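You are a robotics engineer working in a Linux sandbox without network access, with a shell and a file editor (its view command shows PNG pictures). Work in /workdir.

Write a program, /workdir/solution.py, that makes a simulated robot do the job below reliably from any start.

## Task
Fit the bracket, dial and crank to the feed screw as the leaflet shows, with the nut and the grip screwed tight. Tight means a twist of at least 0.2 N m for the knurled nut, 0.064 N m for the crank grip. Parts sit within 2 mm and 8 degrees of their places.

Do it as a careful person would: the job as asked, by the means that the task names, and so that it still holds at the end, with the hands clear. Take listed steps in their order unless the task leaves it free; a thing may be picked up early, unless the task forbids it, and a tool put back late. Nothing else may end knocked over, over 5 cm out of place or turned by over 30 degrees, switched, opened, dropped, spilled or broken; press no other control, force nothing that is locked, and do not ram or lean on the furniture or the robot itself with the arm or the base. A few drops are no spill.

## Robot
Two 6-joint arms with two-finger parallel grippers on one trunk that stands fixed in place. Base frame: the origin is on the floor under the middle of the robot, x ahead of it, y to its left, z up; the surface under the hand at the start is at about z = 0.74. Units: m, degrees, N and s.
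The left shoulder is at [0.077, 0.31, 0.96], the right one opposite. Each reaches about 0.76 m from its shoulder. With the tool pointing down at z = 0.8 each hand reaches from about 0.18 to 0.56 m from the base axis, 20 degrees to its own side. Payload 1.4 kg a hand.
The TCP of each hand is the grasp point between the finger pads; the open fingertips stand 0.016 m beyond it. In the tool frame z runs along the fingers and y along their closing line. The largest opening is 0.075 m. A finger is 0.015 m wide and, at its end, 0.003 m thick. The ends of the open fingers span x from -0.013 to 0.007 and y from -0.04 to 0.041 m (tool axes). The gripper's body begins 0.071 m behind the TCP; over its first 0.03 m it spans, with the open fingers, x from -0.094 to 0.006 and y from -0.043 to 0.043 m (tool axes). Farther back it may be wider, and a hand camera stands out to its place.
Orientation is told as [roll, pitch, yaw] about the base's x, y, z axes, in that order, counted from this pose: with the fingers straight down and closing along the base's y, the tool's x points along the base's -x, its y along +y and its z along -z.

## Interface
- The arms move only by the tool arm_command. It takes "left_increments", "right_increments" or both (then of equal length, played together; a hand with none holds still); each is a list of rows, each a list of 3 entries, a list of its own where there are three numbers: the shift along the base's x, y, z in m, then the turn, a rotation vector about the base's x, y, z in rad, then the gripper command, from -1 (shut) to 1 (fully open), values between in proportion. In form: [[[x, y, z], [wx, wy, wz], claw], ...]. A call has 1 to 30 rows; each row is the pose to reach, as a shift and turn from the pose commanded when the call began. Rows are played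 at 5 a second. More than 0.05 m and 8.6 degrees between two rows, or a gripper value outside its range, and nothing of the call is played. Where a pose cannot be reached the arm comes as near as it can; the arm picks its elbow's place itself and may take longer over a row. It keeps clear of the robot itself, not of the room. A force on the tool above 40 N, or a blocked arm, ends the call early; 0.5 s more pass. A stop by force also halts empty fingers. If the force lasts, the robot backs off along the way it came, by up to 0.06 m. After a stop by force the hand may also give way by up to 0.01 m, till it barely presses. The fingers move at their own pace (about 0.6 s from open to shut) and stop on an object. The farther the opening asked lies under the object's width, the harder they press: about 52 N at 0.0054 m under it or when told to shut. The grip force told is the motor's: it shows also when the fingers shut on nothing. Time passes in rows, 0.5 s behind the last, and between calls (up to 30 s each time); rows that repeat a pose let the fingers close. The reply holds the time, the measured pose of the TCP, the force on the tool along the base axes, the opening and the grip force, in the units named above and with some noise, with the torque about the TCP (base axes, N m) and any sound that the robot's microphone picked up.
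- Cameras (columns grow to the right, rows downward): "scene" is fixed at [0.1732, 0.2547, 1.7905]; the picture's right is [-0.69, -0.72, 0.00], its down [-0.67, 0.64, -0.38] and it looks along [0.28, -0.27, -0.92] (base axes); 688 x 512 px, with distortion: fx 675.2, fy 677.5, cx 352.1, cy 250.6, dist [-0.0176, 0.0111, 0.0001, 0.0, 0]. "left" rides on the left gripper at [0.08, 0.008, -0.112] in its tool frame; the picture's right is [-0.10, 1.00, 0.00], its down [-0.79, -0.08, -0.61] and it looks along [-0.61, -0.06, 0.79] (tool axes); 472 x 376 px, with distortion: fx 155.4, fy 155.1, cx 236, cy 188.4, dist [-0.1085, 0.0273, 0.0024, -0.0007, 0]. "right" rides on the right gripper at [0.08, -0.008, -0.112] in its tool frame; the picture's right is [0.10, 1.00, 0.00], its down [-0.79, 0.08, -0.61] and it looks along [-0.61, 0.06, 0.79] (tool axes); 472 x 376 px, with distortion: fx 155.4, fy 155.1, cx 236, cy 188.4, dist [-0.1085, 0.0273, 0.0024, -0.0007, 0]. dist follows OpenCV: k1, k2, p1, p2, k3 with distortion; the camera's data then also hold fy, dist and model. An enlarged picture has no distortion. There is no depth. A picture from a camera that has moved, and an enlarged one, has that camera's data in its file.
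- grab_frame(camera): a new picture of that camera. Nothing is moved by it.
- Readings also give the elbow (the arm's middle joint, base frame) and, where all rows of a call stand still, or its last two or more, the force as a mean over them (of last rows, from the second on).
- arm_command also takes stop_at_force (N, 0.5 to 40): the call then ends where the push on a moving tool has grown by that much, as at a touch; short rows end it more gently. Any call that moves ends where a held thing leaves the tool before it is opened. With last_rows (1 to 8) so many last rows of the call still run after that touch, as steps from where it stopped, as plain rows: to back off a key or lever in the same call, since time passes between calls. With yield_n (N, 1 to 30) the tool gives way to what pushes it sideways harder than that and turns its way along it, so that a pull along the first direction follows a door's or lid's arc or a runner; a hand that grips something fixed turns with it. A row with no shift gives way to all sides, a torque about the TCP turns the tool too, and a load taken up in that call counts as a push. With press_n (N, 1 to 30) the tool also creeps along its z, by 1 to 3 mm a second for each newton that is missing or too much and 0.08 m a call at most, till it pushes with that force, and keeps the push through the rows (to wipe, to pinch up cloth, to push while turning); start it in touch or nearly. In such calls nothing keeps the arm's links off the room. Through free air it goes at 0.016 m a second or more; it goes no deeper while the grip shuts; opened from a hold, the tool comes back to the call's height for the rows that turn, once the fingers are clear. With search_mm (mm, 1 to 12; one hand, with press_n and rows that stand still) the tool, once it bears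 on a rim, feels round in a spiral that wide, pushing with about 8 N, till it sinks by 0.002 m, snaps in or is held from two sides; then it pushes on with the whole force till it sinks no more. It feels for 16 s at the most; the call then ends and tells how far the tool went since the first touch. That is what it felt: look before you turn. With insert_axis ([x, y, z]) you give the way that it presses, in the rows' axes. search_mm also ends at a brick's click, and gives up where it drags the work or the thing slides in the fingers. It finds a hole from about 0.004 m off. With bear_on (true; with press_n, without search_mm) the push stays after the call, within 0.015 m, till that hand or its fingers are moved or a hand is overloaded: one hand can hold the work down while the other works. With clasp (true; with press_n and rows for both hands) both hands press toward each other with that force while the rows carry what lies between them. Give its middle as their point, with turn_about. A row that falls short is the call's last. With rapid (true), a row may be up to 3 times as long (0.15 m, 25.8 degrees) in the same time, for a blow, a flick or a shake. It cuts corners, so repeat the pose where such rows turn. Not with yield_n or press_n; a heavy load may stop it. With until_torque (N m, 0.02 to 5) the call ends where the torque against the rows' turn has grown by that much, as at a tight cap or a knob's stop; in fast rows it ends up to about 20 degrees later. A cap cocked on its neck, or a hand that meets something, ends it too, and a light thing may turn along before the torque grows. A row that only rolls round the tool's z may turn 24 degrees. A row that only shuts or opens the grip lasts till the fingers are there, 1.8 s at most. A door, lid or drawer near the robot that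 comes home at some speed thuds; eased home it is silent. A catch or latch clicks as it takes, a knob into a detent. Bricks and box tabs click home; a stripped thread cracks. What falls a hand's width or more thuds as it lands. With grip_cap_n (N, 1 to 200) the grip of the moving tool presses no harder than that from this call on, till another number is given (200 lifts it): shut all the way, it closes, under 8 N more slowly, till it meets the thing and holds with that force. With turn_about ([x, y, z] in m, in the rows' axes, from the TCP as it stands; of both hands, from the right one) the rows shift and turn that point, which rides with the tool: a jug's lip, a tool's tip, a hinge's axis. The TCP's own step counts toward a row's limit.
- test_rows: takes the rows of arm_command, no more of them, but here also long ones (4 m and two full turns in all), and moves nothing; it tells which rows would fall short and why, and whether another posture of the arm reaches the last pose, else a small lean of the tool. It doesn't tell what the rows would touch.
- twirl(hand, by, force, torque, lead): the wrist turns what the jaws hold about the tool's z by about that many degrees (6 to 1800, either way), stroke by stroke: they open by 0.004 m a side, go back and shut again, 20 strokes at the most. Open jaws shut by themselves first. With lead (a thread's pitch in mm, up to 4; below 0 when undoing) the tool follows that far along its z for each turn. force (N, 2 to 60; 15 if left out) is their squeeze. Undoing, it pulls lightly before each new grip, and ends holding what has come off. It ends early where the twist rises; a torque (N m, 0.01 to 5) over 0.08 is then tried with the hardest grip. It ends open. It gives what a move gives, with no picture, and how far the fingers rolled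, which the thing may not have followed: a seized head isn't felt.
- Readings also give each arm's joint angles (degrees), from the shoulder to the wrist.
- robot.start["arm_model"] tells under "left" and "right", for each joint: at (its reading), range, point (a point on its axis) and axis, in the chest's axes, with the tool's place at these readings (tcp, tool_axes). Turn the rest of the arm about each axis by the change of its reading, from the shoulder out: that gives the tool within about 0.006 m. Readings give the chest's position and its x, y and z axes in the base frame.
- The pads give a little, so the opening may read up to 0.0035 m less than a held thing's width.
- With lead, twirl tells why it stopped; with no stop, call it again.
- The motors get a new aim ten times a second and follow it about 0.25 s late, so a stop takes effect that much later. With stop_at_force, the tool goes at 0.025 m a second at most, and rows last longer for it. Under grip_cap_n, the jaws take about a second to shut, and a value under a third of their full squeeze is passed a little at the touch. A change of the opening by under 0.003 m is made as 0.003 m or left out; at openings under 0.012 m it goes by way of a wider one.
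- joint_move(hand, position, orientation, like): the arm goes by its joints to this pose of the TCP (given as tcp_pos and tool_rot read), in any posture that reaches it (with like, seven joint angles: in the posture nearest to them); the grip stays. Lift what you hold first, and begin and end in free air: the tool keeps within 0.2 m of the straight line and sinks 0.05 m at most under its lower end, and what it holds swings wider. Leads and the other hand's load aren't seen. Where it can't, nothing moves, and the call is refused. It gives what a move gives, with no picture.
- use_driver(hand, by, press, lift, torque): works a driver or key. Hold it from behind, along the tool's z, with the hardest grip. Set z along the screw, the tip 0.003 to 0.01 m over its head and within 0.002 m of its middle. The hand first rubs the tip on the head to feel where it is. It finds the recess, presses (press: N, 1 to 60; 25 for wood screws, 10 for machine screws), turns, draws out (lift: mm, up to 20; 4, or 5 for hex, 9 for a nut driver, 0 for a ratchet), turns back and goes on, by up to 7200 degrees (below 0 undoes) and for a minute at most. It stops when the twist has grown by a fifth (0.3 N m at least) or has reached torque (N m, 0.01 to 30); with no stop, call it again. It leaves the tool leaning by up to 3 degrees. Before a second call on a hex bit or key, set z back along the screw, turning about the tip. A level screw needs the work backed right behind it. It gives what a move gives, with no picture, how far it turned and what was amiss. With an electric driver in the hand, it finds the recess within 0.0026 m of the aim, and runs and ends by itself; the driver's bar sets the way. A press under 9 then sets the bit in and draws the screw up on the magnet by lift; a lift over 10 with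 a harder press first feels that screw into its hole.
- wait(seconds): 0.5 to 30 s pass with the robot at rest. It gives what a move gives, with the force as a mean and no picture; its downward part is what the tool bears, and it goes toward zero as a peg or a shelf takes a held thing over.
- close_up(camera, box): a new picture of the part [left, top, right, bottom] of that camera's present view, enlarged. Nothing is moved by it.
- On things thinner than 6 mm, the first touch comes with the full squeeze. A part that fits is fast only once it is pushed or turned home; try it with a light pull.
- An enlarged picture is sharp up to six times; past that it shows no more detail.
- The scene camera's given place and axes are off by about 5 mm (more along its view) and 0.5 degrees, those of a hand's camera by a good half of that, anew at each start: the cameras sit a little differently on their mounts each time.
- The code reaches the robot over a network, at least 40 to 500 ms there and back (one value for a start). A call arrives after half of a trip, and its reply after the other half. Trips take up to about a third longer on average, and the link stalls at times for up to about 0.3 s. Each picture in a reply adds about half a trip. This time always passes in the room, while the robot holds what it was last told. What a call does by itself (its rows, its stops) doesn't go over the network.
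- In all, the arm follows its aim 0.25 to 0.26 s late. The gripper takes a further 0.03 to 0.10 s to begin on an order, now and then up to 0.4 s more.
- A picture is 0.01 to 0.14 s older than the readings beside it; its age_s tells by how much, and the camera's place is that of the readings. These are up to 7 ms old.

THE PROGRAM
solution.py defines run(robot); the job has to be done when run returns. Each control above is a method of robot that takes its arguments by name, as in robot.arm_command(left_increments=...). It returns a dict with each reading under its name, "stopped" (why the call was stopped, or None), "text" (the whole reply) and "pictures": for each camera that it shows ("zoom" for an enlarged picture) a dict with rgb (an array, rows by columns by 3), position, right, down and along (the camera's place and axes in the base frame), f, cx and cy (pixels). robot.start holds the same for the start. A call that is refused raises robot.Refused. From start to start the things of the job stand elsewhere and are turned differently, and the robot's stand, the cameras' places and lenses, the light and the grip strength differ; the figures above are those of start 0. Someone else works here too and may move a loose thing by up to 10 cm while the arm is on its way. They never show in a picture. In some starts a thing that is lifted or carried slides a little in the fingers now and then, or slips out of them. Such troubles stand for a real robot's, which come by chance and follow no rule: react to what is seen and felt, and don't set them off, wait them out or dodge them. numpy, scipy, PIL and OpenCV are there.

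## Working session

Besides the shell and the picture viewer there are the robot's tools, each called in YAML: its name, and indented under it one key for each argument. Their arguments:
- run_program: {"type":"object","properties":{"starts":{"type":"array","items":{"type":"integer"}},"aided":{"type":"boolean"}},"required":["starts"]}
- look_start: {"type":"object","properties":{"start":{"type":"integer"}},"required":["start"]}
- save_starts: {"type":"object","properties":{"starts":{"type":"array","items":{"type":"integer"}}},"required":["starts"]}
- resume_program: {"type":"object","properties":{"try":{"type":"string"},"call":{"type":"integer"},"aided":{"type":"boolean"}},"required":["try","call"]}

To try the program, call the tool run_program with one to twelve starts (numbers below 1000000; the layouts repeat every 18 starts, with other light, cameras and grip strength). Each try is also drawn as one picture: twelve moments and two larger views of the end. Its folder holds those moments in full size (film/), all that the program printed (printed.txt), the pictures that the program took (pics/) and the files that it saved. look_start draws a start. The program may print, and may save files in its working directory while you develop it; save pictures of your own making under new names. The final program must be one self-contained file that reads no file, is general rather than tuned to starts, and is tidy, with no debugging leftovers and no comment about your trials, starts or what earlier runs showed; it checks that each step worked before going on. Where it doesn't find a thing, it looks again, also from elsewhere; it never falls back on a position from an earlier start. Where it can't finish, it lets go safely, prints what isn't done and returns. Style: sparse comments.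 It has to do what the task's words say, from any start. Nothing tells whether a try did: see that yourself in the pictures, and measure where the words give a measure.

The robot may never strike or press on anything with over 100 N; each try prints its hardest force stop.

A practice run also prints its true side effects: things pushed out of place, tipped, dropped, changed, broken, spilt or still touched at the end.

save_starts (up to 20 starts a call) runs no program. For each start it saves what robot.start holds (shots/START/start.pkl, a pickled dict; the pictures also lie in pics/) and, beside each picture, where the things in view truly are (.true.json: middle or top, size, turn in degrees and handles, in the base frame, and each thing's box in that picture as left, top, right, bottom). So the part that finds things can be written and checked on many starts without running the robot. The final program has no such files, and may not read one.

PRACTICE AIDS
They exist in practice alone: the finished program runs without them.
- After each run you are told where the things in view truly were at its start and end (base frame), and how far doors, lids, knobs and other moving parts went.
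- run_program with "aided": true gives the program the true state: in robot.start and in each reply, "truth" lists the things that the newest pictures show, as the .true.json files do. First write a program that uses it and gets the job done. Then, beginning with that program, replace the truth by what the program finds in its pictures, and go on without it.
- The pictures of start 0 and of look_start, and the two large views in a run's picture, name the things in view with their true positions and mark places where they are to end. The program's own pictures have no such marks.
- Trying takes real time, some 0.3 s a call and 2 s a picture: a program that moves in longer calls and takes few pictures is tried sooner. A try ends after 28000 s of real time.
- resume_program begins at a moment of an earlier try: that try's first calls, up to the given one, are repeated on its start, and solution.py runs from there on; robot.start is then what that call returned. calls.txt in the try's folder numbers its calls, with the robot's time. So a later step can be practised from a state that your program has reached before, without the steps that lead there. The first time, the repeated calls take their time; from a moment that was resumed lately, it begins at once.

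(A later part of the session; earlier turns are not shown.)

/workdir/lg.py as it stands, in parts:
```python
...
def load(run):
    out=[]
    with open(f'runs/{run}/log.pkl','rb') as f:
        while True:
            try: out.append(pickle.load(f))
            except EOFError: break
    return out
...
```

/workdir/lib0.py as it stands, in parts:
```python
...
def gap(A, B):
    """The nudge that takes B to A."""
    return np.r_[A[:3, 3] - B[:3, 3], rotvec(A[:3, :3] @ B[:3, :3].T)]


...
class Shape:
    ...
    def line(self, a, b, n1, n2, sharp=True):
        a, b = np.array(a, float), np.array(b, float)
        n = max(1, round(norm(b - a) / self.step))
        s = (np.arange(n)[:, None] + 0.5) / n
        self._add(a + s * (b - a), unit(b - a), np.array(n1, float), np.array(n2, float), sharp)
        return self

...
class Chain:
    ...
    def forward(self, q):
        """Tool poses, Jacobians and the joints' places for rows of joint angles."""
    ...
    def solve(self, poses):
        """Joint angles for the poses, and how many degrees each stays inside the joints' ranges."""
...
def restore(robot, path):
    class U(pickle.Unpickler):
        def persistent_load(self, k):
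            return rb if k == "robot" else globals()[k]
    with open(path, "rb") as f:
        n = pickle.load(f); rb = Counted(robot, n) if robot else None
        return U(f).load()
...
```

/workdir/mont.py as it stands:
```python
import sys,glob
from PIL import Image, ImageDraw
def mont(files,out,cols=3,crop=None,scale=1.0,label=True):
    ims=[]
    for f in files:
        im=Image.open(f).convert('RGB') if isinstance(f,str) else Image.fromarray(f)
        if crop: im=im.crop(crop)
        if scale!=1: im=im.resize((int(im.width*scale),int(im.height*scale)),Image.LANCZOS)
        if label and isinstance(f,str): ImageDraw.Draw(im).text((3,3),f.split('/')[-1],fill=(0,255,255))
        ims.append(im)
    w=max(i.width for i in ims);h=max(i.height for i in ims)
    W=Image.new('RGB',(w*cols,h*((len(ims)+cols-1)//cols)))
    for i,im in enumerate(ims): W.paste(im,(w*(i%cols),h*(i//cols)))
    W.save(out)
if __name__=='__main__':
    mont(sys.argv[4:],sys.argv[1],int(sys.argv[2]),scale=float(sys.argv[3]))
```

```bash
cd /workdir && awk '/strokes left/,/CHECKPOINT p8_3/' runs/034_start41/notes.txt | grep -v "sight\|travel" | cut -c1-150 | head -64
```

```text
35s strokes left 75.0 35.0 -90.0
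35s look left 0.663 [-1.1 -0.7 1.6 -0.1 0.3 -0.4] #218
35s   glide 0.219 [0.4 -0.4 0.4 -0.3 -0.3 -0.3] [0.1 -0.1 0.9] [0.9 -1.8 1.5]
35s   glide 0.211 [-0.2 0.6 1.4 -0.3 -0.3 -0.3] [0.1 0.0 1.3] [0.4 -0.3 1.9]
35s   glide 0.206 [0.3 1.1 -0.4 -0.1 -0.1 -0.2] [0.2 0.4 1.2] [0.8 -0.2 1.8]
35s   glide 0.200 [-0.4 1.4 -0.8 0.1 0.1 -0.3] [0.1 0.8 1.0] [-1.2 1.8 1.5]
35s   glide 0.193 [-0.6 0.1 -1.5 0.3 0.3 -0.4] [-0.1 0.8 0.5] [0.0 -1.7 2.2]
35s   glide 0.194 [-1.0 1.2 -2.1 0.4 0.5 -0.4] [-0.4 1.1 -0.1] [-5.8 5.7 -0.3]
35s   glide 0.194 [-1.0 1.2 -2.1 0.4 0.5 -0.4] [-0.7 1.5 -0.7] [-5.7 5.1 -0.1]
35s   glide 0.194 [-0.8 1.4 -1.9 0.4 0.5 -0.4] [-0.9 1.9 -1.2] [-0.9 0.3 1.8]
35s held 0.854 [-1.0 -0.3 0.3 -0.2 0.4 -0.0] at [-1.0 -0.0 176.7] 0.467 #219
35s   glide 0.192 [-0.5 -0.2 0.2 -0.2 0.5 -0.4] [-1.0 1.8 -1.2] [-2.0 3.2 -0.2]
35s held 0.918 [-0.4 0.0 0.8 -0.1 0.1 -0.0] at [-1.2 -0.2 177.0] 0.622 #220
35s look left 0.453 [2.0 -1.7 -1.4 0.1 0.0 0.8] #221
35s look left 0.416 [-0.2 1.6 -0.1 -0.7 -0.4 -0.3] #222
36s look left 0.810 [0.8 -4.1 2.7 -0.9 -1.0 -0.6] #223
36s  stroke 0 8.735 M 0.060 24.6 [-6.1 2.2 -3.3 -0.2 -0.9 -2.4] [-6.5 0.1 0.6]
36s  stroke 1 8.319 M 0.070 24.8 [-0.7 0.6 0.6 -0.2 0.5 -1.8] [-8.8 -1.2 -0.1]
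36s  stroke 2 7.902 M 0.090 25.3 [-4.8 -1.8 7.7 -2.1 -0.9 -3.9] [-7.7 -1.3 -3.9]
36s  stroke 3 7.485 M 0.030 24.8 [-1.7 -1.2 3.3 -1.5 -0.4 -4.0] [-6.7 0.8 -3.9]
36s inspect nut 0.793 [0.9 -1.7 6.2 -1.0 0.0 0.0] #224
36s    TRUE knurled nut [-0.0 0.0 181.0] foot/top [174.0 189.0] tilt 0 yaw -25.0
36s  stroke 4 6.623 M 0.080 25.1 [-2.0 -1.2 4.7 -1.8 -0.7 -4.6] [-7.8 -1.0 -5.7]
36s  stroke 5 6.206 M 0.110 25.1 [1.5 -1.7 4.0 -1.5 -0.2 -4.4] [-9.6 -0.4 -5.4]
36s  stroke 6 5.789 M 0.150 25.1 [0.1 -2.2 5.4 -1.8 -0.5 -4.4] [-7.7 0.1 -5.9]
36s  stroke 7 5.373 M 0.070 25.1 [-2.1 -2.3 5.6 -1.8 -1.4 -6.1] [-9.6 0.5 -3.9]
36s inspect nut 0.778 [0.1 -0.3 4.4 -0.3 0.5 0.0] #225
36s    TRUE knurled nut [-0.0 0.0 180.0] foot/top [172.0 187.0] tilt 0 yaw -116.0
36s  stroke 8 4.698 M 0.100 25.1 [-1.2 -1.3 4.9 -2.1 -1.5 -6.5] [-8.7 1.1 -9.9]
36s  stroke 9 4.282 M 0.120 25.1 [-1.2 -1.8 3.1 -1.0 -1.4 -6.7] [-8.9 0.1 -10.1]
36s  stroke 10 3.865 M 0.080 25.1 [1.8 0.2 3.8 -1.0 -1.7 -7.0] [-9.2 0.7 -11.4]
36s  stroke 11 3.448 M 0.120 25.1 [3.7 -0.7 3.5 -1.0 -1.1 -6.1] [-7.0 0.7 -12.1]
36s inspect nut 0.679 [-1.4 2.2 5.0 -0.5 -0.5 -0.0] #226
36s    TRUE knurled nut [-0.0 0.0 178.0] foot/top [171.0 186.0] tilt 0 yaw 157.0
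36s  stroke 12 3.995 M 0.090 25.1 [-0.6 0.6 1.8 -0.3 -1.5 -7.0] [-10.5 0.6 -12.8]
37s  stroke 13 3.579 M 0.100 25.1 [0.7 -0.4 -0.7 -0.4 -1.3 -6.9] [-9.7 0.9 -12.2]
37s TROUBLE Refused row 2 steps farther than a row can; nothing moved
37s    TRUE knurled nut [-0.0 0.0 177.0] foot/top [170.0 185.0] tilt 0 yaw -68.0
37s CHECKPOINT p8_2 call 669 t 815.7
37s strokes left 75.0 35.0 -90.0
37s look left 0.794 [0.4 0.9 -2.5 0.2 -0.1 -0.9] #227
37s   glide 0.211 [-0.1 -0.1 -2.3 -0.7 0.2 -0.9] [-0.0 -0.0 0.2] [-1.3 1.2 1.8]
37s   glide 0.202 [-0.3 -2.2 -1.1 -0.6 0.3 -0.9] [-0.1 -0.6 -0.1] [-0.4 0.2 2.3]
37s   glide 0.192 [-1.2 0.3 1.9 -0.8 0.1 -0.9] [-0.5 -0.5 0.4] [-1.1 1.4 0.7]
37s   glide 0.190 [-0.8 0.5 -3.7 -0.8 0.1 -0.9] [-0.7 -0.4 -0.2] [-0.1 -1.8 2.2]
37s   glide 0.186 [0.4 -0.5 0.0 -0.9 -0.1 -0.8] [-0.6 -0.5 -0.2] [2.7 -3.0 1.1]
37s held 0.713 [-1.9 1.9 -0.3 -0.2 0.3 0.0] at [-1.7 2.0 170.3] 0.343 #228
37s look left 0.382 [-0.3 1.4 -0.1 -0.1 -0.4 0.6] #229
37s look left 0.881 [10.8 1.9 0.7 0.1 -0.7 0.3] #230
37s look left 0.532 [-0.2 -0.0 -1.0 -0.2 0.1 -1.3] #231
37s TROUBLE Trouble a stroke on the nut went amiss: the fingers missed it
37s    TRUE knurled nut [-1.0 1.0 177.0] foot/top [170.0 185.0] tilt 0 yaw -57.0
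37s CHECKPOINT p8_3 call 685 t 842.1
38s strokes left 75.0 35.0 -90.0
38s SHORT 689 left  row 4 (row 4: the arm is stretched; short by 0.008 m and 4.0 degrees)
38s TROUBLE Trouble the left arm was stopped on its way: row 4 (row 4: the arm is stretched; short by 0.008 m and 4.0 degrees)
38s    TRUE knurled nut [-0.0 0.0 177.0] foot/top [170.0 185.0] tilt 0 yaw -56.0
38s CHECKPOINT p8_4 call 689 t 848.1
38s strokes left 75.0 35.0 -90.0
38s look left 0.767 [-0.2 0.8 0.0 0.2 0.1 -0.1] #232
38s   glide 0.214 [1.2 -0.6 -0.8 -1.0 -1.2 -0.1] [0.3 -0.2 0.6] [-0.5 0.3 0.4]
38s   glide 0.207 [1.0 -1.3 -0.5 -0.8 -1.0 -0.2] [0.6 -0.6 0.4] [1.6 -1.3 1.7]
38s   glide 0.200 [0.7 -0.7 -0.6 -0.7 -0.9 -0.3] [0.8 -0.8 0.2] [-0.9 -0.2 2.2]
38s   glide 0.190 [0.4 -1.3 2.3 -0.9 -1.0 -0.3] [0.9 -1.1 0.8] [1.4 -2.7 1.0]
```

```bash
cd /workdir && cat > t28.py <<'E'
exec(open('lg.py').read())
np.set_printoptions(precision=2,suppress=True,linewidth=200)
for run in ['034_start36','034_start46','034_start41','034_start37']:
    L=load(run); job=restore(None,f'runs/{run}/state_p8_0.pkl'); n=0
    print(run)
    for r in L:
        if r[0]=='play' and r[2]=='screw_down' and len(r[5])>4:
            arm=job.arms[r[3]=='right']; n+=1
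            if n>6: break
            q=np.degrees(arm.chain.solve(r[5]+[r[9]])[0])
            print('closed' if r[7]==0 else 'open  ', 'last3',q[-2]-q[-5],'lag',q[-2]-q[-1],'miss',gap(r[5][-1],r[9])[:3]*1e3)
            if n==3: print(q[:-1:3].round(0).T)
E
python3 t28.py
```

```text
034_start36
open   last3 [  1.94  12.74 -21.02  27.14   8.7   29.01] lag [-0.01  0.98 -1.58  3.38  0.89  3.05] miss [-2.67 -4.57 -0.7 ]
open   last3 [ -1.55  14.14 -23.64  29.72  -6.84 -30.27] lag [-0.4   0.15 -0.2   1.89 -0.5  -2.16] miss [-3.65 -3.37 -0.36]
closed last3 [  2.03  12.88 -21.14  27.42   8.59  29.25] lag [ 0.11  0.9  -1.45  2.31  0.29  2.67] miss [-1.33 -0.25 -0.73]
[[ 17.  18.  22.  26.  32.  36.  39.]
 [ 39.  25.  17.  13.  14.  19.  30.]
 [ 63.  87. 100. 106. 104.  95.  78.]
 [ 70.  40.  22.  14.  16.  29.  52.]
 [ 46.  52.  67.  85. 104. 121. 132.]
 [-83. -52. -27.  -7.  13.  35.  63.]]
open   last3 [ -1.64  14.1  -23.5   29.78  -6.83 -30.44] lag [-0.5   0.18 -0.06  0.42 -0.7  -0.86] miss [ 0.48 -2.24 -0.26]
closed last3 [  2.03  12.82 -21.02  27.36   8.57  29.24] lag [-0.09  0.64 -1.    2.22  0.49  3.32] miss [-1.03 -2.7  -0.64]
open   last3 [ -1.63  14.12 -23.52  29.89  -6.76 -30.56] lag [-0.36  0.18 -0.11  1.76 -0.42 -1.99] miss [-3.73 -3.18 -1.09]
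034_start46
open   last3 [  2.05  24.35 -48.19  55.21  12.94  36.51] lag [ 0.22  0.15  0.12  5.9  -1.24  2.54] miss [-14.28  -5.16 -10.  ]
open   last3 [ -1.86  23.5  -46.68  54.19 -13.28 -36.16] lag [ 0.03  0.58 -1.67  5.93 -0.03 -4.73] miss [-10.77  -2.11  -2.  ]
closed last3 [  2.16  23.92 -47.06  54.79  12.96  36.62] lag [ 0.31  0.09 -0.46  3.45  1.01  3.51] miss [-6.25 -3.07  1.05]
[[  9.  11.  16.  22.  29.  34.  37.]
 [ 59.  36.  27.  24.  25.  32.  47.]
 [ 38.  84. 101. 107. 104.  91.  61.]
 [ 63.   9. -12. -18. -14.   1.  41.]
 [ 28.  41.  63.  88. 113. 136. 153.]
 [-68. -32. -13.   0.  13.  30.  60.]]
open   last3 [ -1.99  23.35 -46.26  54.12 -13.21 -36.36] lag [ 0.01  1.2  -2.24  7.59  2.12 -4.97] miss [-11.47  -6.63 -10.83]
closed last3 [  2.16  22.82 -44.75  53.79  12.95  36.84] lag [ 0.28 -0.36  0.4   2.92  0.51  2.9 ] miss [-7.1  -3.01  0.02]
open   last3 [ -1.99  21.92 -43.07  52.27 -12.88 -36.11] lag [ 0.14  0.26 -0.66  3.45 -0.22 -2.56] miss [-7.95  0.19 -1.37]
034_start41
open   last3 [ -2.88  18.94 -41.07  48.64 -20.65 -29.88] lag [-0.09  1.67 -2.83  9.1  -1.31 -5.5 ] miss [-12.89   2.95 -10.02]
open   last3 [  2.72  20.27 -43.74  51.07  20.27  30.79] lag [-0.18 -1.52  3.72  1.37 -1.05  0.93] miss [ -7.53   6.9  -10.36]
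closed last3 [ -2.94  18.94 -41.19  49.33 -20.95 -30.34] lag [-0.2   1.53 -3.01  6.63 -1.64 -6.39] miss [-6.06  2.19 -3.29]
[[ 42.  39.  34.  26.  19.  14.]
 [ 63.  42.  34.  32.  36.  45.]
 [ 39.  85. 100. 103.  97.  77.]
 [ 45.  -9. -24. -28. -21.  -0.]
 [160. 139. 113.  84.  56.  31.]
 [ 54.  22.  10.   2.  -7. -22.]]
open   last3 [  2.73  20.98 -45.48  54.3   20.41  32.07] lag [-0.15 -0.37  1.53  5.37  0.    2.47] miss [-11.13  11.6  -12.16]
closed last3 [ -2.96  17.86 -39.19  48.51 -20.96 -30.43] lag [-0.23  1.62 -3.35  5.97 -1.47 -4.27] miss [-4.29  1.91 -1.38]
open   last3 [  2.78  19.2  -41.58  52.15  20.41  32.05] lag [-0.16 -1.7   3.51 -1.1   0.08 -0.71] miss [-3.9   6.06 -1.77]
034_start37
open   last3 [ -1.83  12.73 -21.43  27.46  -8.81 -29.02] lag [-0.22  1.05 -1.13  2.76 -1.37 -2.66] miss [-4.63 -0.41 -1.73]
open   last3 [  1.37  14.63 -24.8   30.43   6.77  30.06] lag [ 0.23  0.34 -0.02  1.51  0.78  2.35] miss [-3.24  2.21 -1.64]
closed last3 [ -1.97  12.68 -21.36  27.51  -8.89 -29.17] lag [-0.23  1.31 -1.66  2.38 -1.08 -3.09] miss [-0.56 -0.31 -1.28]
[[ 34.  32.  29.  24.  19.  15.  12.]
 [ 42.  27.  18.  15.  16.  21.  32.]
 [ 59.  85.  99. 104. 103.  94.  77.]
 [ 77.  46.  27.  19.  21.  33.  56.]
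 [133. 126. 112.  94.  75.  58.  46.]
 [ 82.  51.  27.   6. -14. -36. -63.]]
open   last3 [  1.46  14.94 -25.37  30.86   6.69  30.19] lag [0.21 0.26 0.05 1.52 0.58 2.42] miss [-3.65  2.01 -1.59]
closed last3 [ -1.97  12.62 -21.26  27.54  -8.9  -29.25] lag [-0.2   0.9  -1.11  2.03 -1.47 -2.95] miss [-1.8  -1.39 -0.11]
open   last3 [  1.46  14.74 -24.9   30.67   6.68  30.27] lag [0.2  0.18 0.36 1.36 0.95 2.06] miss [-3.74  3.41 -1.81]
```

```bash
cd /workdir && python3 mont.py /tmp/a.png 3 0.75 runs/034_start41/dbg/{218,221,223,229,230,226}.jpg
```

```text
(no output)
```

View /tmp/a.png

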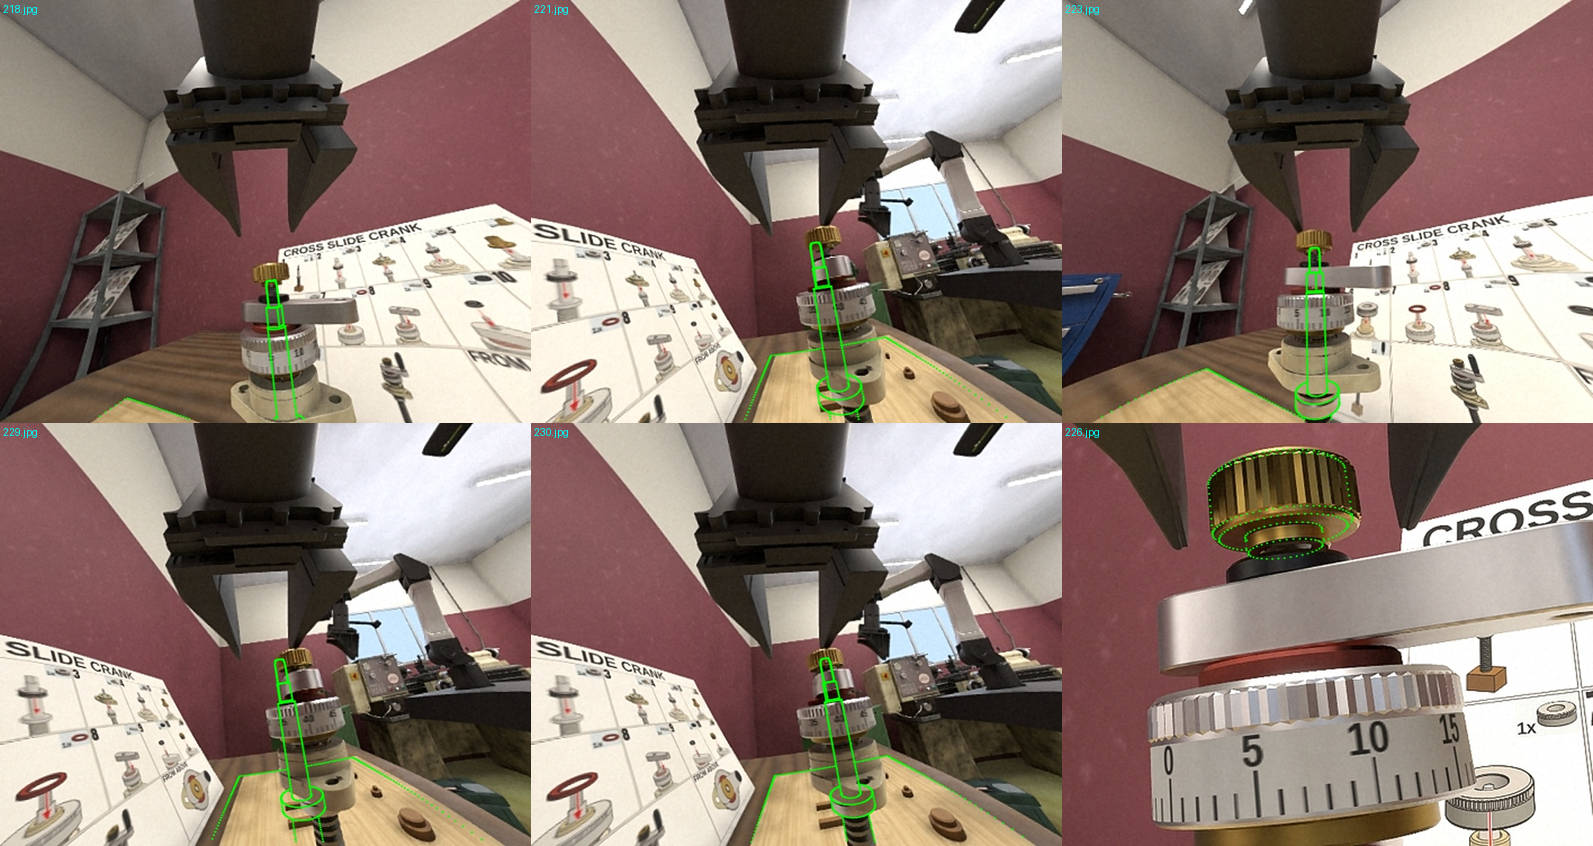

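```bash
cd /workdir && awk '/PLAN crank  right 14.1/,/PLAN black/' runs/034_start46/notes.txt | grep -v "sight\|travel\|glide" | cut -c1-130 | head -44; echo; awk '/PLAN crank  right 3.6/,/PLAN crank  right 6.0/' runs/034_start41/notes.txt | grep -v "sight\|travel\|glide" | cut -c1-130
```

```text
30s PLAN crank  right 14.1 pitch 72.0 28.6 90.0
30s look right 0.699 [-3.3 -0.3 1.7 0.1 -0.4 -0.1] #171
30s held 0.852 [-0.7 0.6 1.5 0.1 -0.2 -0.0] at [-1.1 1.5 164.9] 3.026 #172
31s held 0.802 [0.9 -0.9 0.2 0.1 -0.1 -0.0] at [-0.2 0.5 164.9] 3.187 #173
31s width 21.5 23.6
31s grasp miss [0.1 -0.9 0.4 -0.7 -0.1 -0.1]
31s watch 102 1.486 0.983 0.331
31s look left 0.699 [1.3 2.9 0.1 0.1 -0.1 0.0] #174
31s look right 0.744 [1.1 -0.4 0.3 0.0 0.2 -0.1] #175
34s held 0.860 [-1.0 4.3 -0.4 0.6 -0.0 -0.0] at [0.6 0.9 162.9] 1.446 #176 #177
34s    TRUE crank arm [-0.0 -13.0 169.0] foot/top [162.0 175.0] tilt 2 yaw -91.0
34s held 0.549 [0.4 0.2 -3.3 -0.3 0.0 0.0] at [1.2 0.6 159.4] 0.870 #178 #179
34s    TRUE crank arm [-0.0 -13.0 168.0] foot/top [162.0 175.0] tilt 1 yaw -91.0
34s held 0.544 [-0.1 0.3 2.6 -0.2 0.0 -0.0] at [-0.3 -0.3 163.9] 1.188 #180 #181
34s    TRUE crank arm [-1.0 -10.0 169.0] foot/top [162.0 176.0] tilt 2 yaw -92.0
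35s held 0.661 [0.3 0.7 -2.0 -0.7 0.0 0.0] at [-0.1 0.9 161.8] 1.281 #182 #183
35s    TRUE crank arm [-1.0 -10.0 169.0] foot/top [162.0 176.0] tilt 1 yaw -92.0
35s held 0.740 [-0.7 2.8 2.4 0.0 0.0 -0.0] at [-0.8 3.6 157.0] 1.637 #184 #185
35s    TRUE crank arm [-1.0 -10.0 162.0] foot/top [155.0 170.0] tilt 2 yaw -91.0
35s BLOCKED True 0.152
35s held 0.793 [-0.2 0.5 -0.2 0.0 0.0 -0.0] at [0.7 0.9 167.3] 0.467 #186 #187
35s    TRUE crank arm [-0.0 -13.0 173.0] foot/top [166.0 179.0] tilt 1 yaw -91.0
35s held 0.764 [0.3 0.0 0.6 0.1 0.0 -0.0] at [0.3 0.9 155.9] 2.130 #188 #189
35s    TRUE crank arm [-0.0 -13.0 162.0] foot/top [155.0 169.0] tilt 2 yaw -91.0
35s BLOCKED True 0.152
36s held 0.532 [-0.1 1.0 0.1 -0.1 -0.0 -0.0] at [0.1 0.2 162.1] 0.925 #190 #191
36s    TRUE crank arm [-1.0 -13.0 166.0] foot/top [159.0 172.0] tilt 1 yaw -91.0
36s held 0.797 [0.0 -0.2 0.0 0.1 -0.0 -0.0] at [0.6 0.6 155.9] 2.392 #192 #193
36s    TRUE crank arm [-0.0 -13.0 162.0] foot/top [154.0 169.0] tilt 2 yaw -91.0
36s BLOCKED True 0.152
36s held 0.643 [-0.7 0.4 -0.5 0.2 -0.0 -0.0] at [-0.6 -0.2 162.8] 0.339 #194 #195
36s    TRUE crank arm [-1.0 -14.0 167.0] foot/top [161.0 173.0] tilt 0 yaw -91.0
36s held 0.738 [0.8 -0.5 0.3 0.1 0.0 -0.1] at [-0.7 1.0 156.3] 2.737 #196 #197
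36s    TRUE crank arm [-1.0 -14.0 162.0] foot/top [153.0 170.0] tilt 3 yaw -91.0
36s BLOCKED True 0.152
37s held 0.762 [-0.1 -0.5 -1.0 0.8 0.0 -0.0] at [-0.3 -0.1 164.0] 1.018 #198 #199
37s    TRUE crank arm [-1.0 -14.0 169.0] foot/top [163.0 176.0] tilt 0 yaw -91.0
37s held 0.779 [0.1 -0.9 1.0 -0.1 -0.0 -0.0] at [-0.0 0.7 156.5] 2.117 #200 #201
37s    TRUE crank arm [-0.0 -12.0 162.0] foot/top [155.0 169.0] tilt 2 yaw -91.0
37s BLOCKED True 0.152
37s held 0.762 [-0.3 0.9 -1.0 0.2 0.0 0.0] at [-0.9 0.2 163.2] 0.985 #202 #203
37s    TRUE crank arm [-1.0 -13.0 169.0] foot/top [162.0 175.0] tilt 1 yaw -91.0
37s held 0.826 [-0.1 0.8 -1.0 -0.2 0.0 -0.0] at [-0.4 -0.1 165.7] 0.781 #204 #205
37s    TRUE crank arm [-1.0 -13.0 171.0] foot/top [165.0 178.0] tilt 1 yaw -91.0

21s PLAN crank  right 3.646 pitch 45.0 91.5 31.1
21s look right 0.721 [1.8 1.8 -1.8 0.1 0.3 0.2] #138
21s measure crank 0 (0.658 0.830) [0.1 -152.7 7.0] 0.008 -88.9 #139
21s moved [-2.2 -3.7 2.7 -0.6 1.9 -0.4]
21s width 21.4 22.7
21s held 0.791 [2.4 0.2 -1.3 -0.3 -0.0 -0.0] at [3.2 -154.8 39.0] 0.763 #140
21s grasp miss [3.2 0.4 0.3 -0.4 0.6 0.3]
22s look right 0.708 [-1.8 0.2 -0.8 -0.6 0.1 0.3] #141
22s watch 126 1.574 0.982 0.272
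22s look left 0.723 [0.1 0.7 2.0 -0.1 0.1 -0.1] #142
22s held 0.805 [2.0 1.0 -1.0 0.2 -0.3 -0.0] at [-2.5 0.7 197.3] 0.544 #143 #144
22s    TRUE crank arm [-13.0 -6.0 203.0] foot/top [197.0 210.0] tilt 1 yaw -149.0
22s held 0.782 [0.9 0.1 -0.4 0.7 -1.2 0.0] at [0.5 0.2 186.8] 0.656 #145 #146
22s    TRUE crank arm [-11.0 -7.0 193.0] foot/top [187.0 199.0] tilt 1 yaw -150.0
22s held 0.482 [-0.1 0.8 3.5 -0.0 0.0 0.0] at [0.1 0.8 168.3] 1.085 #147 #148
22s    TRUE crank arm [-11.0 -7.0 171.0] foot/top [165.0 178.0] tilt 1 yaw -150.0
22s BLOCKED True 0.165
23s held 0.706 [-0.4 -0.5 -4.8 0.2 -0.4 -0.0] at [0.3 -0.0 173.7] 0.171 #149 #150
23s    TRUE crank arm [-11.0 -7.0 180.0] foot/top [174.0 186.0] tilt 0 yaw -150.0
23s held 0.846 [-0.3 -1.2 0.9 0.1 -0.1 -0.0] at [0.3 -0.3 181.0] 0.347 #151 #152
23s    TRUE crank arm [-10.0 -6.0 187.0] foot/top [181.0 193.0] tilt 0 yaw -150.0
23s held 0.744 [-0.2 -0.0 0.5 0.3 -0.5 -0.0] at [0.8 0.2 181.0] 0.543 #153 #154
23s    TRUE crank arm [-9.0 -6.0 187.0] foot/top [180.0 194.0] tilt 1 yaw -150.0
23s held 0.614 [-0.6 -0.8 1.6 0.0 0.0 -0.0] at [4.2 1.7 180.9] 1.967 #155 #156
23s    TRUE crank arm [-4.0 -5.0 187.0] foot/top [179.0 195.0] tilt 3 yaw -150.0
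23s BLOCKED False 0.165
27s held 0.571 [4.0 1.6 2.2 4.4 -7.2 0.1] at [3.4 1.2 190.1] 8.199 #157 #158
27s    TRUE crank arm [-9.0 -6.0 193.0] foot/top [181.0 204.0] tilt 8 yaw -150.0
27s TROUBLE Trouble the crank has shifted too far in the fingers
27s    TRUE crank arm [-9.0 -6.0 193.0] foot/top [181.0 204.0] tilt 8 yaw -150.0
27s CHECKPOINT p6_1 call 448 t 443.9
27s look right 0.610 [1.6 -2.6 -1.0 -0.3 -0.1 -0.5] #159
27s held 0.949 [-1.6 0.7 -0.6 -0.4 0.3 -0.0] at [-143.3 30.0 18.0] 1.467 #160
27s measure crank 0 (0.860) [-139.6 34.9 0.0] 0.016 -130.1 #161
27s    TRUE crank arm [-150.0 24.0 6.0] foot/top [0.0 12.0] tilt 0 yaw -131.0
27s PLAN crank  right 6.095 pitch 45.0 49.9 31.1
```

```bash
cd /workdir && python3 mont.py /tmp/a.png 4 0.66 runs/034_start46/dbg/{178,179,192,193}.jpg runs/034_start41/dbg/{147,148,155,156}.jpg; awk '/PLAN crank  right 14.1/,/PLAN black/' runs/034_start46/notes.txt | grep -A12 "#186" | cut -c1-120;  awk '/PLAN crank  right 3.6/,/PLAN crank  right 6.0/' runs/034_start41/notes.txt | grep -A28 "#145" | cut -c1-120
```

```text
35s held 0.793 [-0.2 0.5 -0.2 0.0 0.0 -0.0] at [0.7 0.9 167.3] 0.467 #186 #187
35s    TRUE crank arm [-0.0 -13.0 173.0] foot/top [166.0 179.0] tilt 1 yaw -91.0
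35s   glide 0.167 [0.6 -0.6 4.9 -0.1 -0.7 0.6] [-0.5 0.2 1.0] [6.2 -2.2 1.0]
35s   glide 0.167 [-0.2 0.4 0.4 -0.1 -0.8 0.6] [-0.5 0.3 1.1] [-9.4 1.3 -1.8]
35s   glide 0.165 [0.0 -0.7 -2.7 -1.1 -0.8 0.4] [-0.5 0.1 0.5] [-0.1 -2.0 4.8]
35s   glide 0.165 [0.2 -0.5 -2.2 -1.6 -0.8 0.4] [-0.5 -0.0 -0.1] [0.6 -1.3 3.4]
35s   glide 0.164 [0.5 -0.9 -1.6 -1.7 -0.8 0.4] [-0.3 -0.3 -0.6] [-7.5 -0.3 3.4]
35s   glide 0.164 [0.5 -0.8 -1.3 -1.9 -0.9 0.4] [-0.2 -0.5 -1.0] [-7.8 0.3 3.2]
35s   sight 0.084 [-0.3 -0.0 -0.0]
35s   sight 0.690 [0.8 0.5 0.7]
35s held 0.764 [0.3 0.0 0.6 0.1 0.0 -0.0] at [0.3 0.9 155.9] 2.130 #188 #189
35s    TRUE crank arm [-0.0 -13.0 162.0] foot/top [155.0 169.0] tilt 2 yaw -91.0
35s BLOCKED True 0.152
22s held 0.782 [0.9 0.1 -0.4 0.7 -1.2 0.0] at [0.5 0.2 186.8] 0.656 #145 #146
22s    TRUE crank arm [-11.0 -7.0 193.0] foot/top [187.0 199.0] tilt 1 yaw -150.0
22s   glide 0.197 [0.7 1.1 1.8 0.5 -0.4 -0.3] [1.8 1.3 2.0] [-6.8 -5.3 -4.3]
22s   glide 0.195 [0.0 -0.3 -0.1 0.6 -0.5 -0.3] [1.8 1.2 2.0] [-1.6 -1.1 -0.5]
22s   glide 0.192 [-0.2 0.5 -1.9 0.6 -0.6 -0.2] [1.7 1.4 1.4] [-0.6 0.5 0.4]
22s   glide 0.185 [0.5 0.1 1.5 0.6 -0.6 -0.2] [1.9 1.4 1.8] [2.7 1.7 0.1]
22s   glide 0.182 [-0.6 -0.2 -0.5 0.7 -0.8 -0.2] [1.7 1.3 1.7] [-7.8 -5.0 -3.0]
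22s   sight 0.800 [-0.2 -0.6 -2.5]
22s   sight 0.772 [0.2 -0.2 1.1]
22s held 0.482 [-0.1 0.8 3.5 -0.0 0.0 0.0] at [0.1 0.8 168.3] 1.085 #147 #148
22s    TRUE crank arm [-11.0 -7.0 171.0] foot/top [165.0 178.0] tilt 1 yaw -150.0
22s BLOCKED True 0.165
22s   glide 0.187 [-0.9 -1.4 -1.0 0.6 -0.6 -0.3] [1.5 0.9 1.4] [-3.4 -1.8 -3.8]
22s   glide 0.189 [-1.2 -0.3 0.7 0.6 -0.5 -0.2] [1.1 0.8 1.6] [8.8 5.6 -0.7]
22s   glide 0.193 [-0.6 -0.4 0.4 0.4 -0.2 -0.3] [0.9 0.7 1.7] [7.5 3.9 -1.4]
22s   sight 0.638 [1.0 0.4 2.5]
23s   sight 0.667 [0.6 0.2 1.1]
23s held 0.706 [-0.4 -0.5 -4.8 0.2 -0.4 -0.0] at [0.3 -0.0 173.7] 0.171 #149 #150
23s    TRUE crank arm [-11.0 -7.0 180.0] foot/top [174.0 186.0] tilt 0 yaw -150.0
23s   glide 0.194 [0.8 0.6 1.6 0.4 -0.2 -0.2] [1.2 0.8 2.2] [-1.8 -1.4 -3.9]
23s   glide 0.199 [1.0 1.5 -0.6 0.5 -0.4 -0.2] [1.4 1.3 2.0] [-4.6 -3.1 -4.3]
23s   glide 0.198 [-1.6 -1.9 -0.0 0.4 -0.2 -0.3] [1.0 0.7 2.0] [-8.1 -5.6 -4.3]
23s   glide 0.199 [-1.4 -0.4 -0.9 0.4 -0.3 -0.2] [0.5 0.5 1.7] [7.9 5.3 1.4]
23s   glide 0.199 [-1.0 -1.2 -1.0 0.4 -0.3 -0.2] [0.2 0.2 1.4] [7.1 3.6 0.8]
23s   sight 0.781 [0.5 1.1 1.9]
23s   sight 0.715 [0.3 -0.1 1.1]
23s held 0.846 [-0.3 -1.2 0.9 0.1 -0.1 -0.0] at [0.3 -0.3 181.0] 0.347 #151 #152
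23s    TRUE crank arm [-10.0 -6.0 187.0] foot/top [181.0 193.0] tilt 0 yaw -150.0
23s   glide 0.199 [-1.0 -1.4 -2.1 0.2 0.0 -0.2] [-0.1 -0.3 0.8] [-8.3 -5.4 -3.7]
```

View /tmp/a.png

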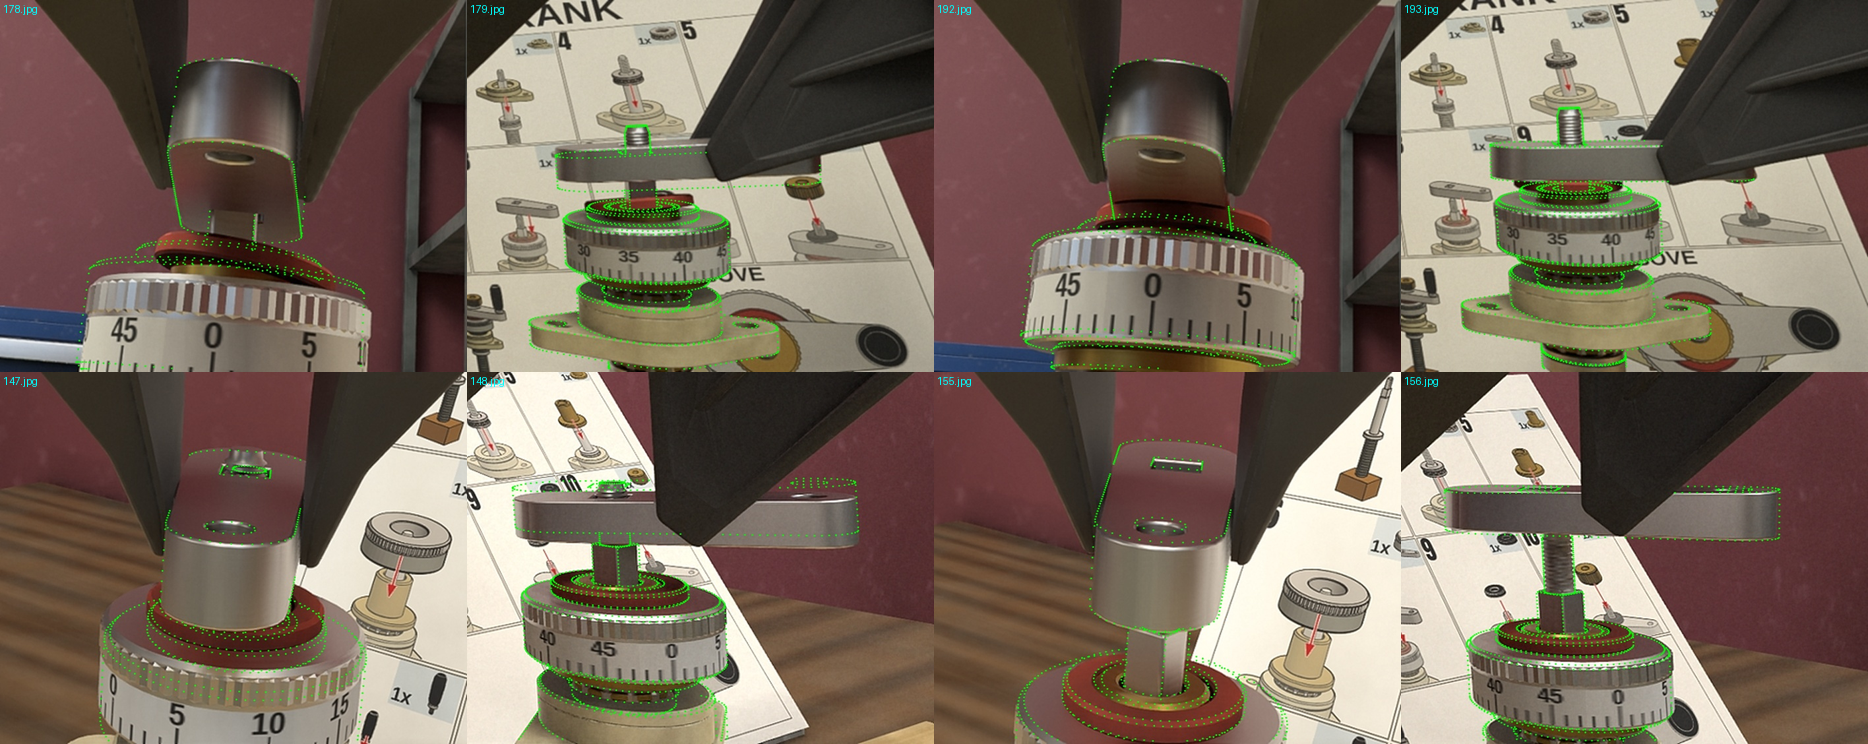

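```bash
cd /workdir && for s in 46 36 37 41; do awk '/PLAN fibre/,/PLAN crank/' runs/034_start$s/notes.txt | grep "held\|TRUE\|inspect" | cut -c1-130 | tail -6; echo; done;  awk '/PLAN fibre/,/PLAN crank/' runs/034_start46/notes.txt | tail -26 | cut -c1-120
```

```text
27s held 0.786 [-0.0 0.2 0.3 -0.0 0.0 0.0] at [-0.9 -0.1 171.7] 0.376 #150 #151
27s    TRUE fibre washer [-0.0 0.0 174.0] foot/top [172.0 176.0] tilt 0 yaw -71.0
28s held 0.615 [2.0 -1.0 -0.0 0.0 -0.0 0.0] at [3.7 0.5 152.9] 1.692 #152 #153
28s    TRUE fibre washer [3.0 1.0 155.0] foot/top [152.0 158.0] tilt 2 yaw -71.0
28s inspect fibre washer 0.470 [2.5 0.7 1.0 0.0 1.6 19.1] #154 #155
28s    TRUE fibre washer [3.0 1.0 153.0] foot/top [148.0 158.0] tilt 9 yaw -71.0

21s held 0.783 [0.2 0.3 -0.1 0.0 -0.0 0.0] at [0.1 0.3 170.6] 0.657 #123 #124
21s    TRUE fibre washer [0.0 0.0 173.0] foot/top [170.0 175.0] tilt 1 yaw -80.0
21s held 0.766 [0.3 -0.0 0.4 0.0 -0.0 -0.0] at [0.5 0.3 152.6] 0.547 #125 #126
21s    TRUE fibre washer [0.0 0.0 155.0] foot/top [152.0 157.0] tilt 0 yaw -80.0
21s inspect fibre washer 0.894 [0.3 0.1 0.1 -0.1 -0.3 10.1] #127 #128
21s    TRUE fibre washer [0.0 0.0 150.0] foot/top [148.0 152.0] tilt 0 yaw -80.0

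23s held 0.788 [-0.0 0.3 0.9 0.0 0.0 -0.0] at [0.3 -0.4 172.6] 1.430 #149 #150
23s    TRUE fibre washer [1.0 -1.0 175.0] foot/top [172.0 178.0] tilt 3 yaw -91.0
23s held 0.682 [-0.4 -0.4 0.2 -0.0 -0.0 -0.0] at [0.8 -1.9 151.1] 2.442 #151 #152
23s    TRUE fibre washer [2.0 -1.0 153.0] foot/top [151.0 156.0] tilt 2 yaw -91.0
23s inspect fibre washer 0.855 [-0.1 -0.2 -0.1 -0.0 -0.2 -0.5] #153 #154
23s    TRUE fibre washer [0.0 0.0 150.0] foot/top [148.0 152.0] tilt 0 yaw -90.0

20s held 0.862 [0.3 -0.0 1.0 -0.0 -0.1 0.0] at [0.6 -0.5 171.6] 0.279 #132 #133
20s    TRUE fibre washer [1.0 -1.0 174.0] foot/top [171.0 176.0] tilt 1 yaw -77.0
21s held 0.709 [0.4 -0.3 0.2 -0.0 -0.0 0.0] at [0.5 -0.1 149.7] 0.370 #134 #135
21s    TRUE fibre washer [-0.0 -1.0 152.0] foot/top [150.0 155.0] tilt 1 yaw -78.0
21s inspect fibre washer 0.947 [0.0 -0.0 -0.2 0.2 0.1 11.4] #136 #137
21s    TRUE fibre washer [-0.0 -1.0 150.0] foot/top [148.0 152.0] tilt 0 yaw -78.0

27s   glide 0.190 [-0.7 0.6 0.8 -0.2 -0.1 1.1] [-0.4 0.2 1.6] [0.8 -0.2 -0.1]
27s   glide 0.190 [-2.0 -0.6 -3.2 -0.4 0.3 1.0] [-1.0 0.0 1.0] [0.4 -0.1 1.8]
27s   glide 0.185 [1.4 0.9 2.1 -0.2 -0.4 1.1] [-0.6 0.3 1.6] [3.6 1.5 0.4]
27s   glide 0.184 [0.9 -0.0 -0.3 -0.2 -0.4 1.0] [-0.3 0.3 1.6] [-5.5 -2.0 -0.3]
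27s   sight 0.760 [0.2 0.6 0.5]
27s   sight 0.877 [0.9 -0.0 0.7]
27s held 0.786 [-0.0 0.2 0.3 -0.0 0.0 0.0] at [-0.9 -0.1 171.7] 0.376 #150 #151
27s    TRUE fibre washer [-0.0 0.0 174.0] foot/top [172.0 176.0] tilt 0 yaw -71.0
27s   glide 0.181 [-1.3 -0.2 -0.9 -0.2 -0.2 1.1] [-0.7 0.2 1.3] [-1.5 -1.0 1.8]
27s   glide 0.178 [-1.0 -0.7 -2.5 -0.2 -0.1 1.0] [-1.0 -0.0 0.7] [-0.7 -0.1 2.9]
27s   glide 0.172 [-0.2 0.1 -0.2 -0.2 -0.2 1.1] [-1.0 0.0 0.6] [0.8 0.3 1.8]
27s   glide 0.168 [0.0 0.5 -0.8 -0.2 -0.2 1.1] [-1.0 0.1 0.4] [-0.4 -0.6 2.0]
27s   glide 0.164 [-1.7 -1.1 -0.9 -0.3 0.1 1.0] [-1.5 -0.2 0.1] [0.6 0.5 2.6]
27s   glide 0.166 [-2.1 -0.7 -2.3 -0.6 0.8 1.1] [-2.1 -0.4 -0.5] [5.7 2.9 2.4]
27s   glide 0.165 [-1.6 -0.9 -1.9 -0.9 1.4 1.0] [-2.6 -0.7 -1.1] [-0.1 0.4 1.2]
27s   glide 0.165 [-1.5 -1.5 -1.7 -0.9 1.4 0.9] [-3.0 -1.1 -1.6] [5.9 2.8 3.3]
27s   sight 0.761 [0.1 1.3 0.6]
27s   sight 0.000 [0.0 0.0 0.0]
28s held 0.615 [2.0 -1.0 -0.0 0.0 -0.0 0.0] at [3.7 0.5 152.9] 1.692 #152 #153
28s    TRUE fibre washer [3.0 1.0 155.0] foot/top [152.0 158.0] tilt 2 yaw -71.0
28s   sight 0.868 [0.9 0.2 0.4]
28s   sight 0.975 [0.4 0.5 1.5]
28s inspect fibre washer 0.470 [2.5 0.7 1.0 0.0 1.6 19.1] #154 #155
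28s    TRUE fibre washer [3.0 1.0 153.0] foot/top [148.0 158.0] tilt 9 yaw -71.0
28s CHECKPOINT p6_0 call 433 t 506.7
28s PLAN crank  right 5.586 pitch 40.0 90.4 30.0
```

```bash
cd /workdir && cat > t29.py <<'E'
exec(open('lg.py').read())
import glob
rows=[]
for run in sorted(p.split('/')[1] for p in glob.glob('runs/*/log.pkl')):
    st=sorted(glob.glob(f'runs/{run}/state_p0_0.pkl'))
    if not st: continue
    L=load(run); job=restore(None,st[0])
    P=[r for r in L if r[0]=='play']
    for side in ('left','right'):
        arm=job.arms[side=='right']; R=[r for r in P if r[3]==side]
        Q=arm.chain.solve([T for r in R for T in (r[4][0],r[4][1],r[5][-1],r[9])])[0].reshape(-1,4,6)
        for i,r in enumerate(R):
            if r[2]=='steer' and i:
                J=arm.chain.forward(Q[i,3:4])[1][0]
                rows.append(dict(run=run,side=side,q=Q[i],prev=Q[i-1],pfn=R[i-1][2],dt=r[10]-r[4][2],gap=r[4][2]-R[i-1][10],J=J,load=r[14],z=r[9][2,3],F=r[11]))
pickle.dump(rows,open('steer.pkl','wb')); print(len(rows))
E
python3 t29.py; cat > t30.py <<'E'
import pickle,numpy as np,matplotlib; matplotlib.use('Agg'); import matplotlib.pyplot as plt
R=pickle.load(open('steer.pkl','rb'))
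q=np.degrees([r['q'] for r in R]); c0,r0,c1,r1=q.transpose(1,0,2)
print(np.percentile([r['dt'] for r in R],[5,50,95]))
fig,ax=plt.subplots(2,6,figsize=(20,8))
for j in range(6):
    ax[0,j].scatter(c1[:,j]-r0[:,j],r1[:,j]-r0[:,j],s=3,c=c0[:,j]-r0[:,j],cmap='coolwarm',vmin=-1,vmax=1); ax[0,j].set_xlim(-3,3); ax[0,j].set_ylim(-3,3); ax[0,j].grid()
    ax[1,j].scatter(c1[:,j]-r0[:,j],c1[:,j]-r1[:,j],s=3,c=[int(r['run'][-2:])*2+(r['side']=='left') for r in R],cmap='tab20'); ax[1,j].set_xlim(-3,3); ax[1,j].set_ylim(-1.6,1.6); ax[1,j].grid()
plt.tight_layout(); plt.savefig('/tmp/a.png',dpi=90)
E
python3 t30.py
```

```text
1200Traceback (most recent call last):
  File "/workdir/t30.py", line 1, in <module>
    import pickle,numpy as np,matplotlib; matplotlib.use('Agg'); import matplotlib.pyplot as plt
    ^^^^^^^^^^^^^^^^^^^^^^^^^^^^^^^^^^^^
ModuleNotFoundError: No module named 'matplotlib'
```

```bash
cd /workdir && cat > plot.py <<'E'
import numpy as np, cv2
def panel(x,y,c,xl,yl,title='',w=320,h=320):
    im=np.full((h,w,3),255,np.uint8)
    X=lambda v:int((v-xl[0])/(xl[1]-xl[0])*w); Y=lambda v:int(h-(v-yl[0])/(yl[1]-yl[0])*h)
    for g in range(-10,11):
        cv2.line(im,(X(g),0),(X(g),h),(200,200,200) if g else (90,90,90)); cv2.line(im,(0,Y(g)),(w,Y(g)),(200,200,200) if g else (90,90,90))
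    col=cv2.applyColorMap((np.clip(c,0,1)*255).astype(np.uint8)[:,None],cv2.COLORMAP_TURBO)[:,0]
    for a,b,k in zip(x,y,col): cv2.circle(im,(X(a),Y(b)),1,k.tolist(),-1)
    cv2.putText(im,title,(4,14),0,.5,(0,0,0)); cv2.rectangle(im,(0,0),(w-1,h-1),(0,0,0))
    return im
E
cat > t30.py <<'E'
import pickle; from plot import *
R=pickle.load(open('steer.pkl','rb'))
q=np.degrees([r['q'] for r in R]); c0,r0,c1,r1=q.transpose(1,0,2)
print(np.percentile([r['dt'] for r in R],[5,50,95]))
a=[panel(c1[:,j]-r0[:,j],c1[:,j]-r1[:,j],(c0[:,j]-r0[:,j])/2+.5,(-3,3),(-1.7,1.7),f'j{j} lag vs demand; colour old lag') for j in range(6)]
b=[panel(c1[:,j]-r0[:,j],c1[:,j]-r1[:,j],np.array([((int(r['run'][-2:])*2+(r['side']=='left'))*.37)%1 for r in R]),(-3,3),(-1.7,1.7),'colour run') for j in range(6)]
cv2.imwrite('/tmp/a.png',np.vstack([np.hstack(a),np.hstack(b)]))
E
python3 t30.py
```

```text
[0.9 1.1 2. ]
```

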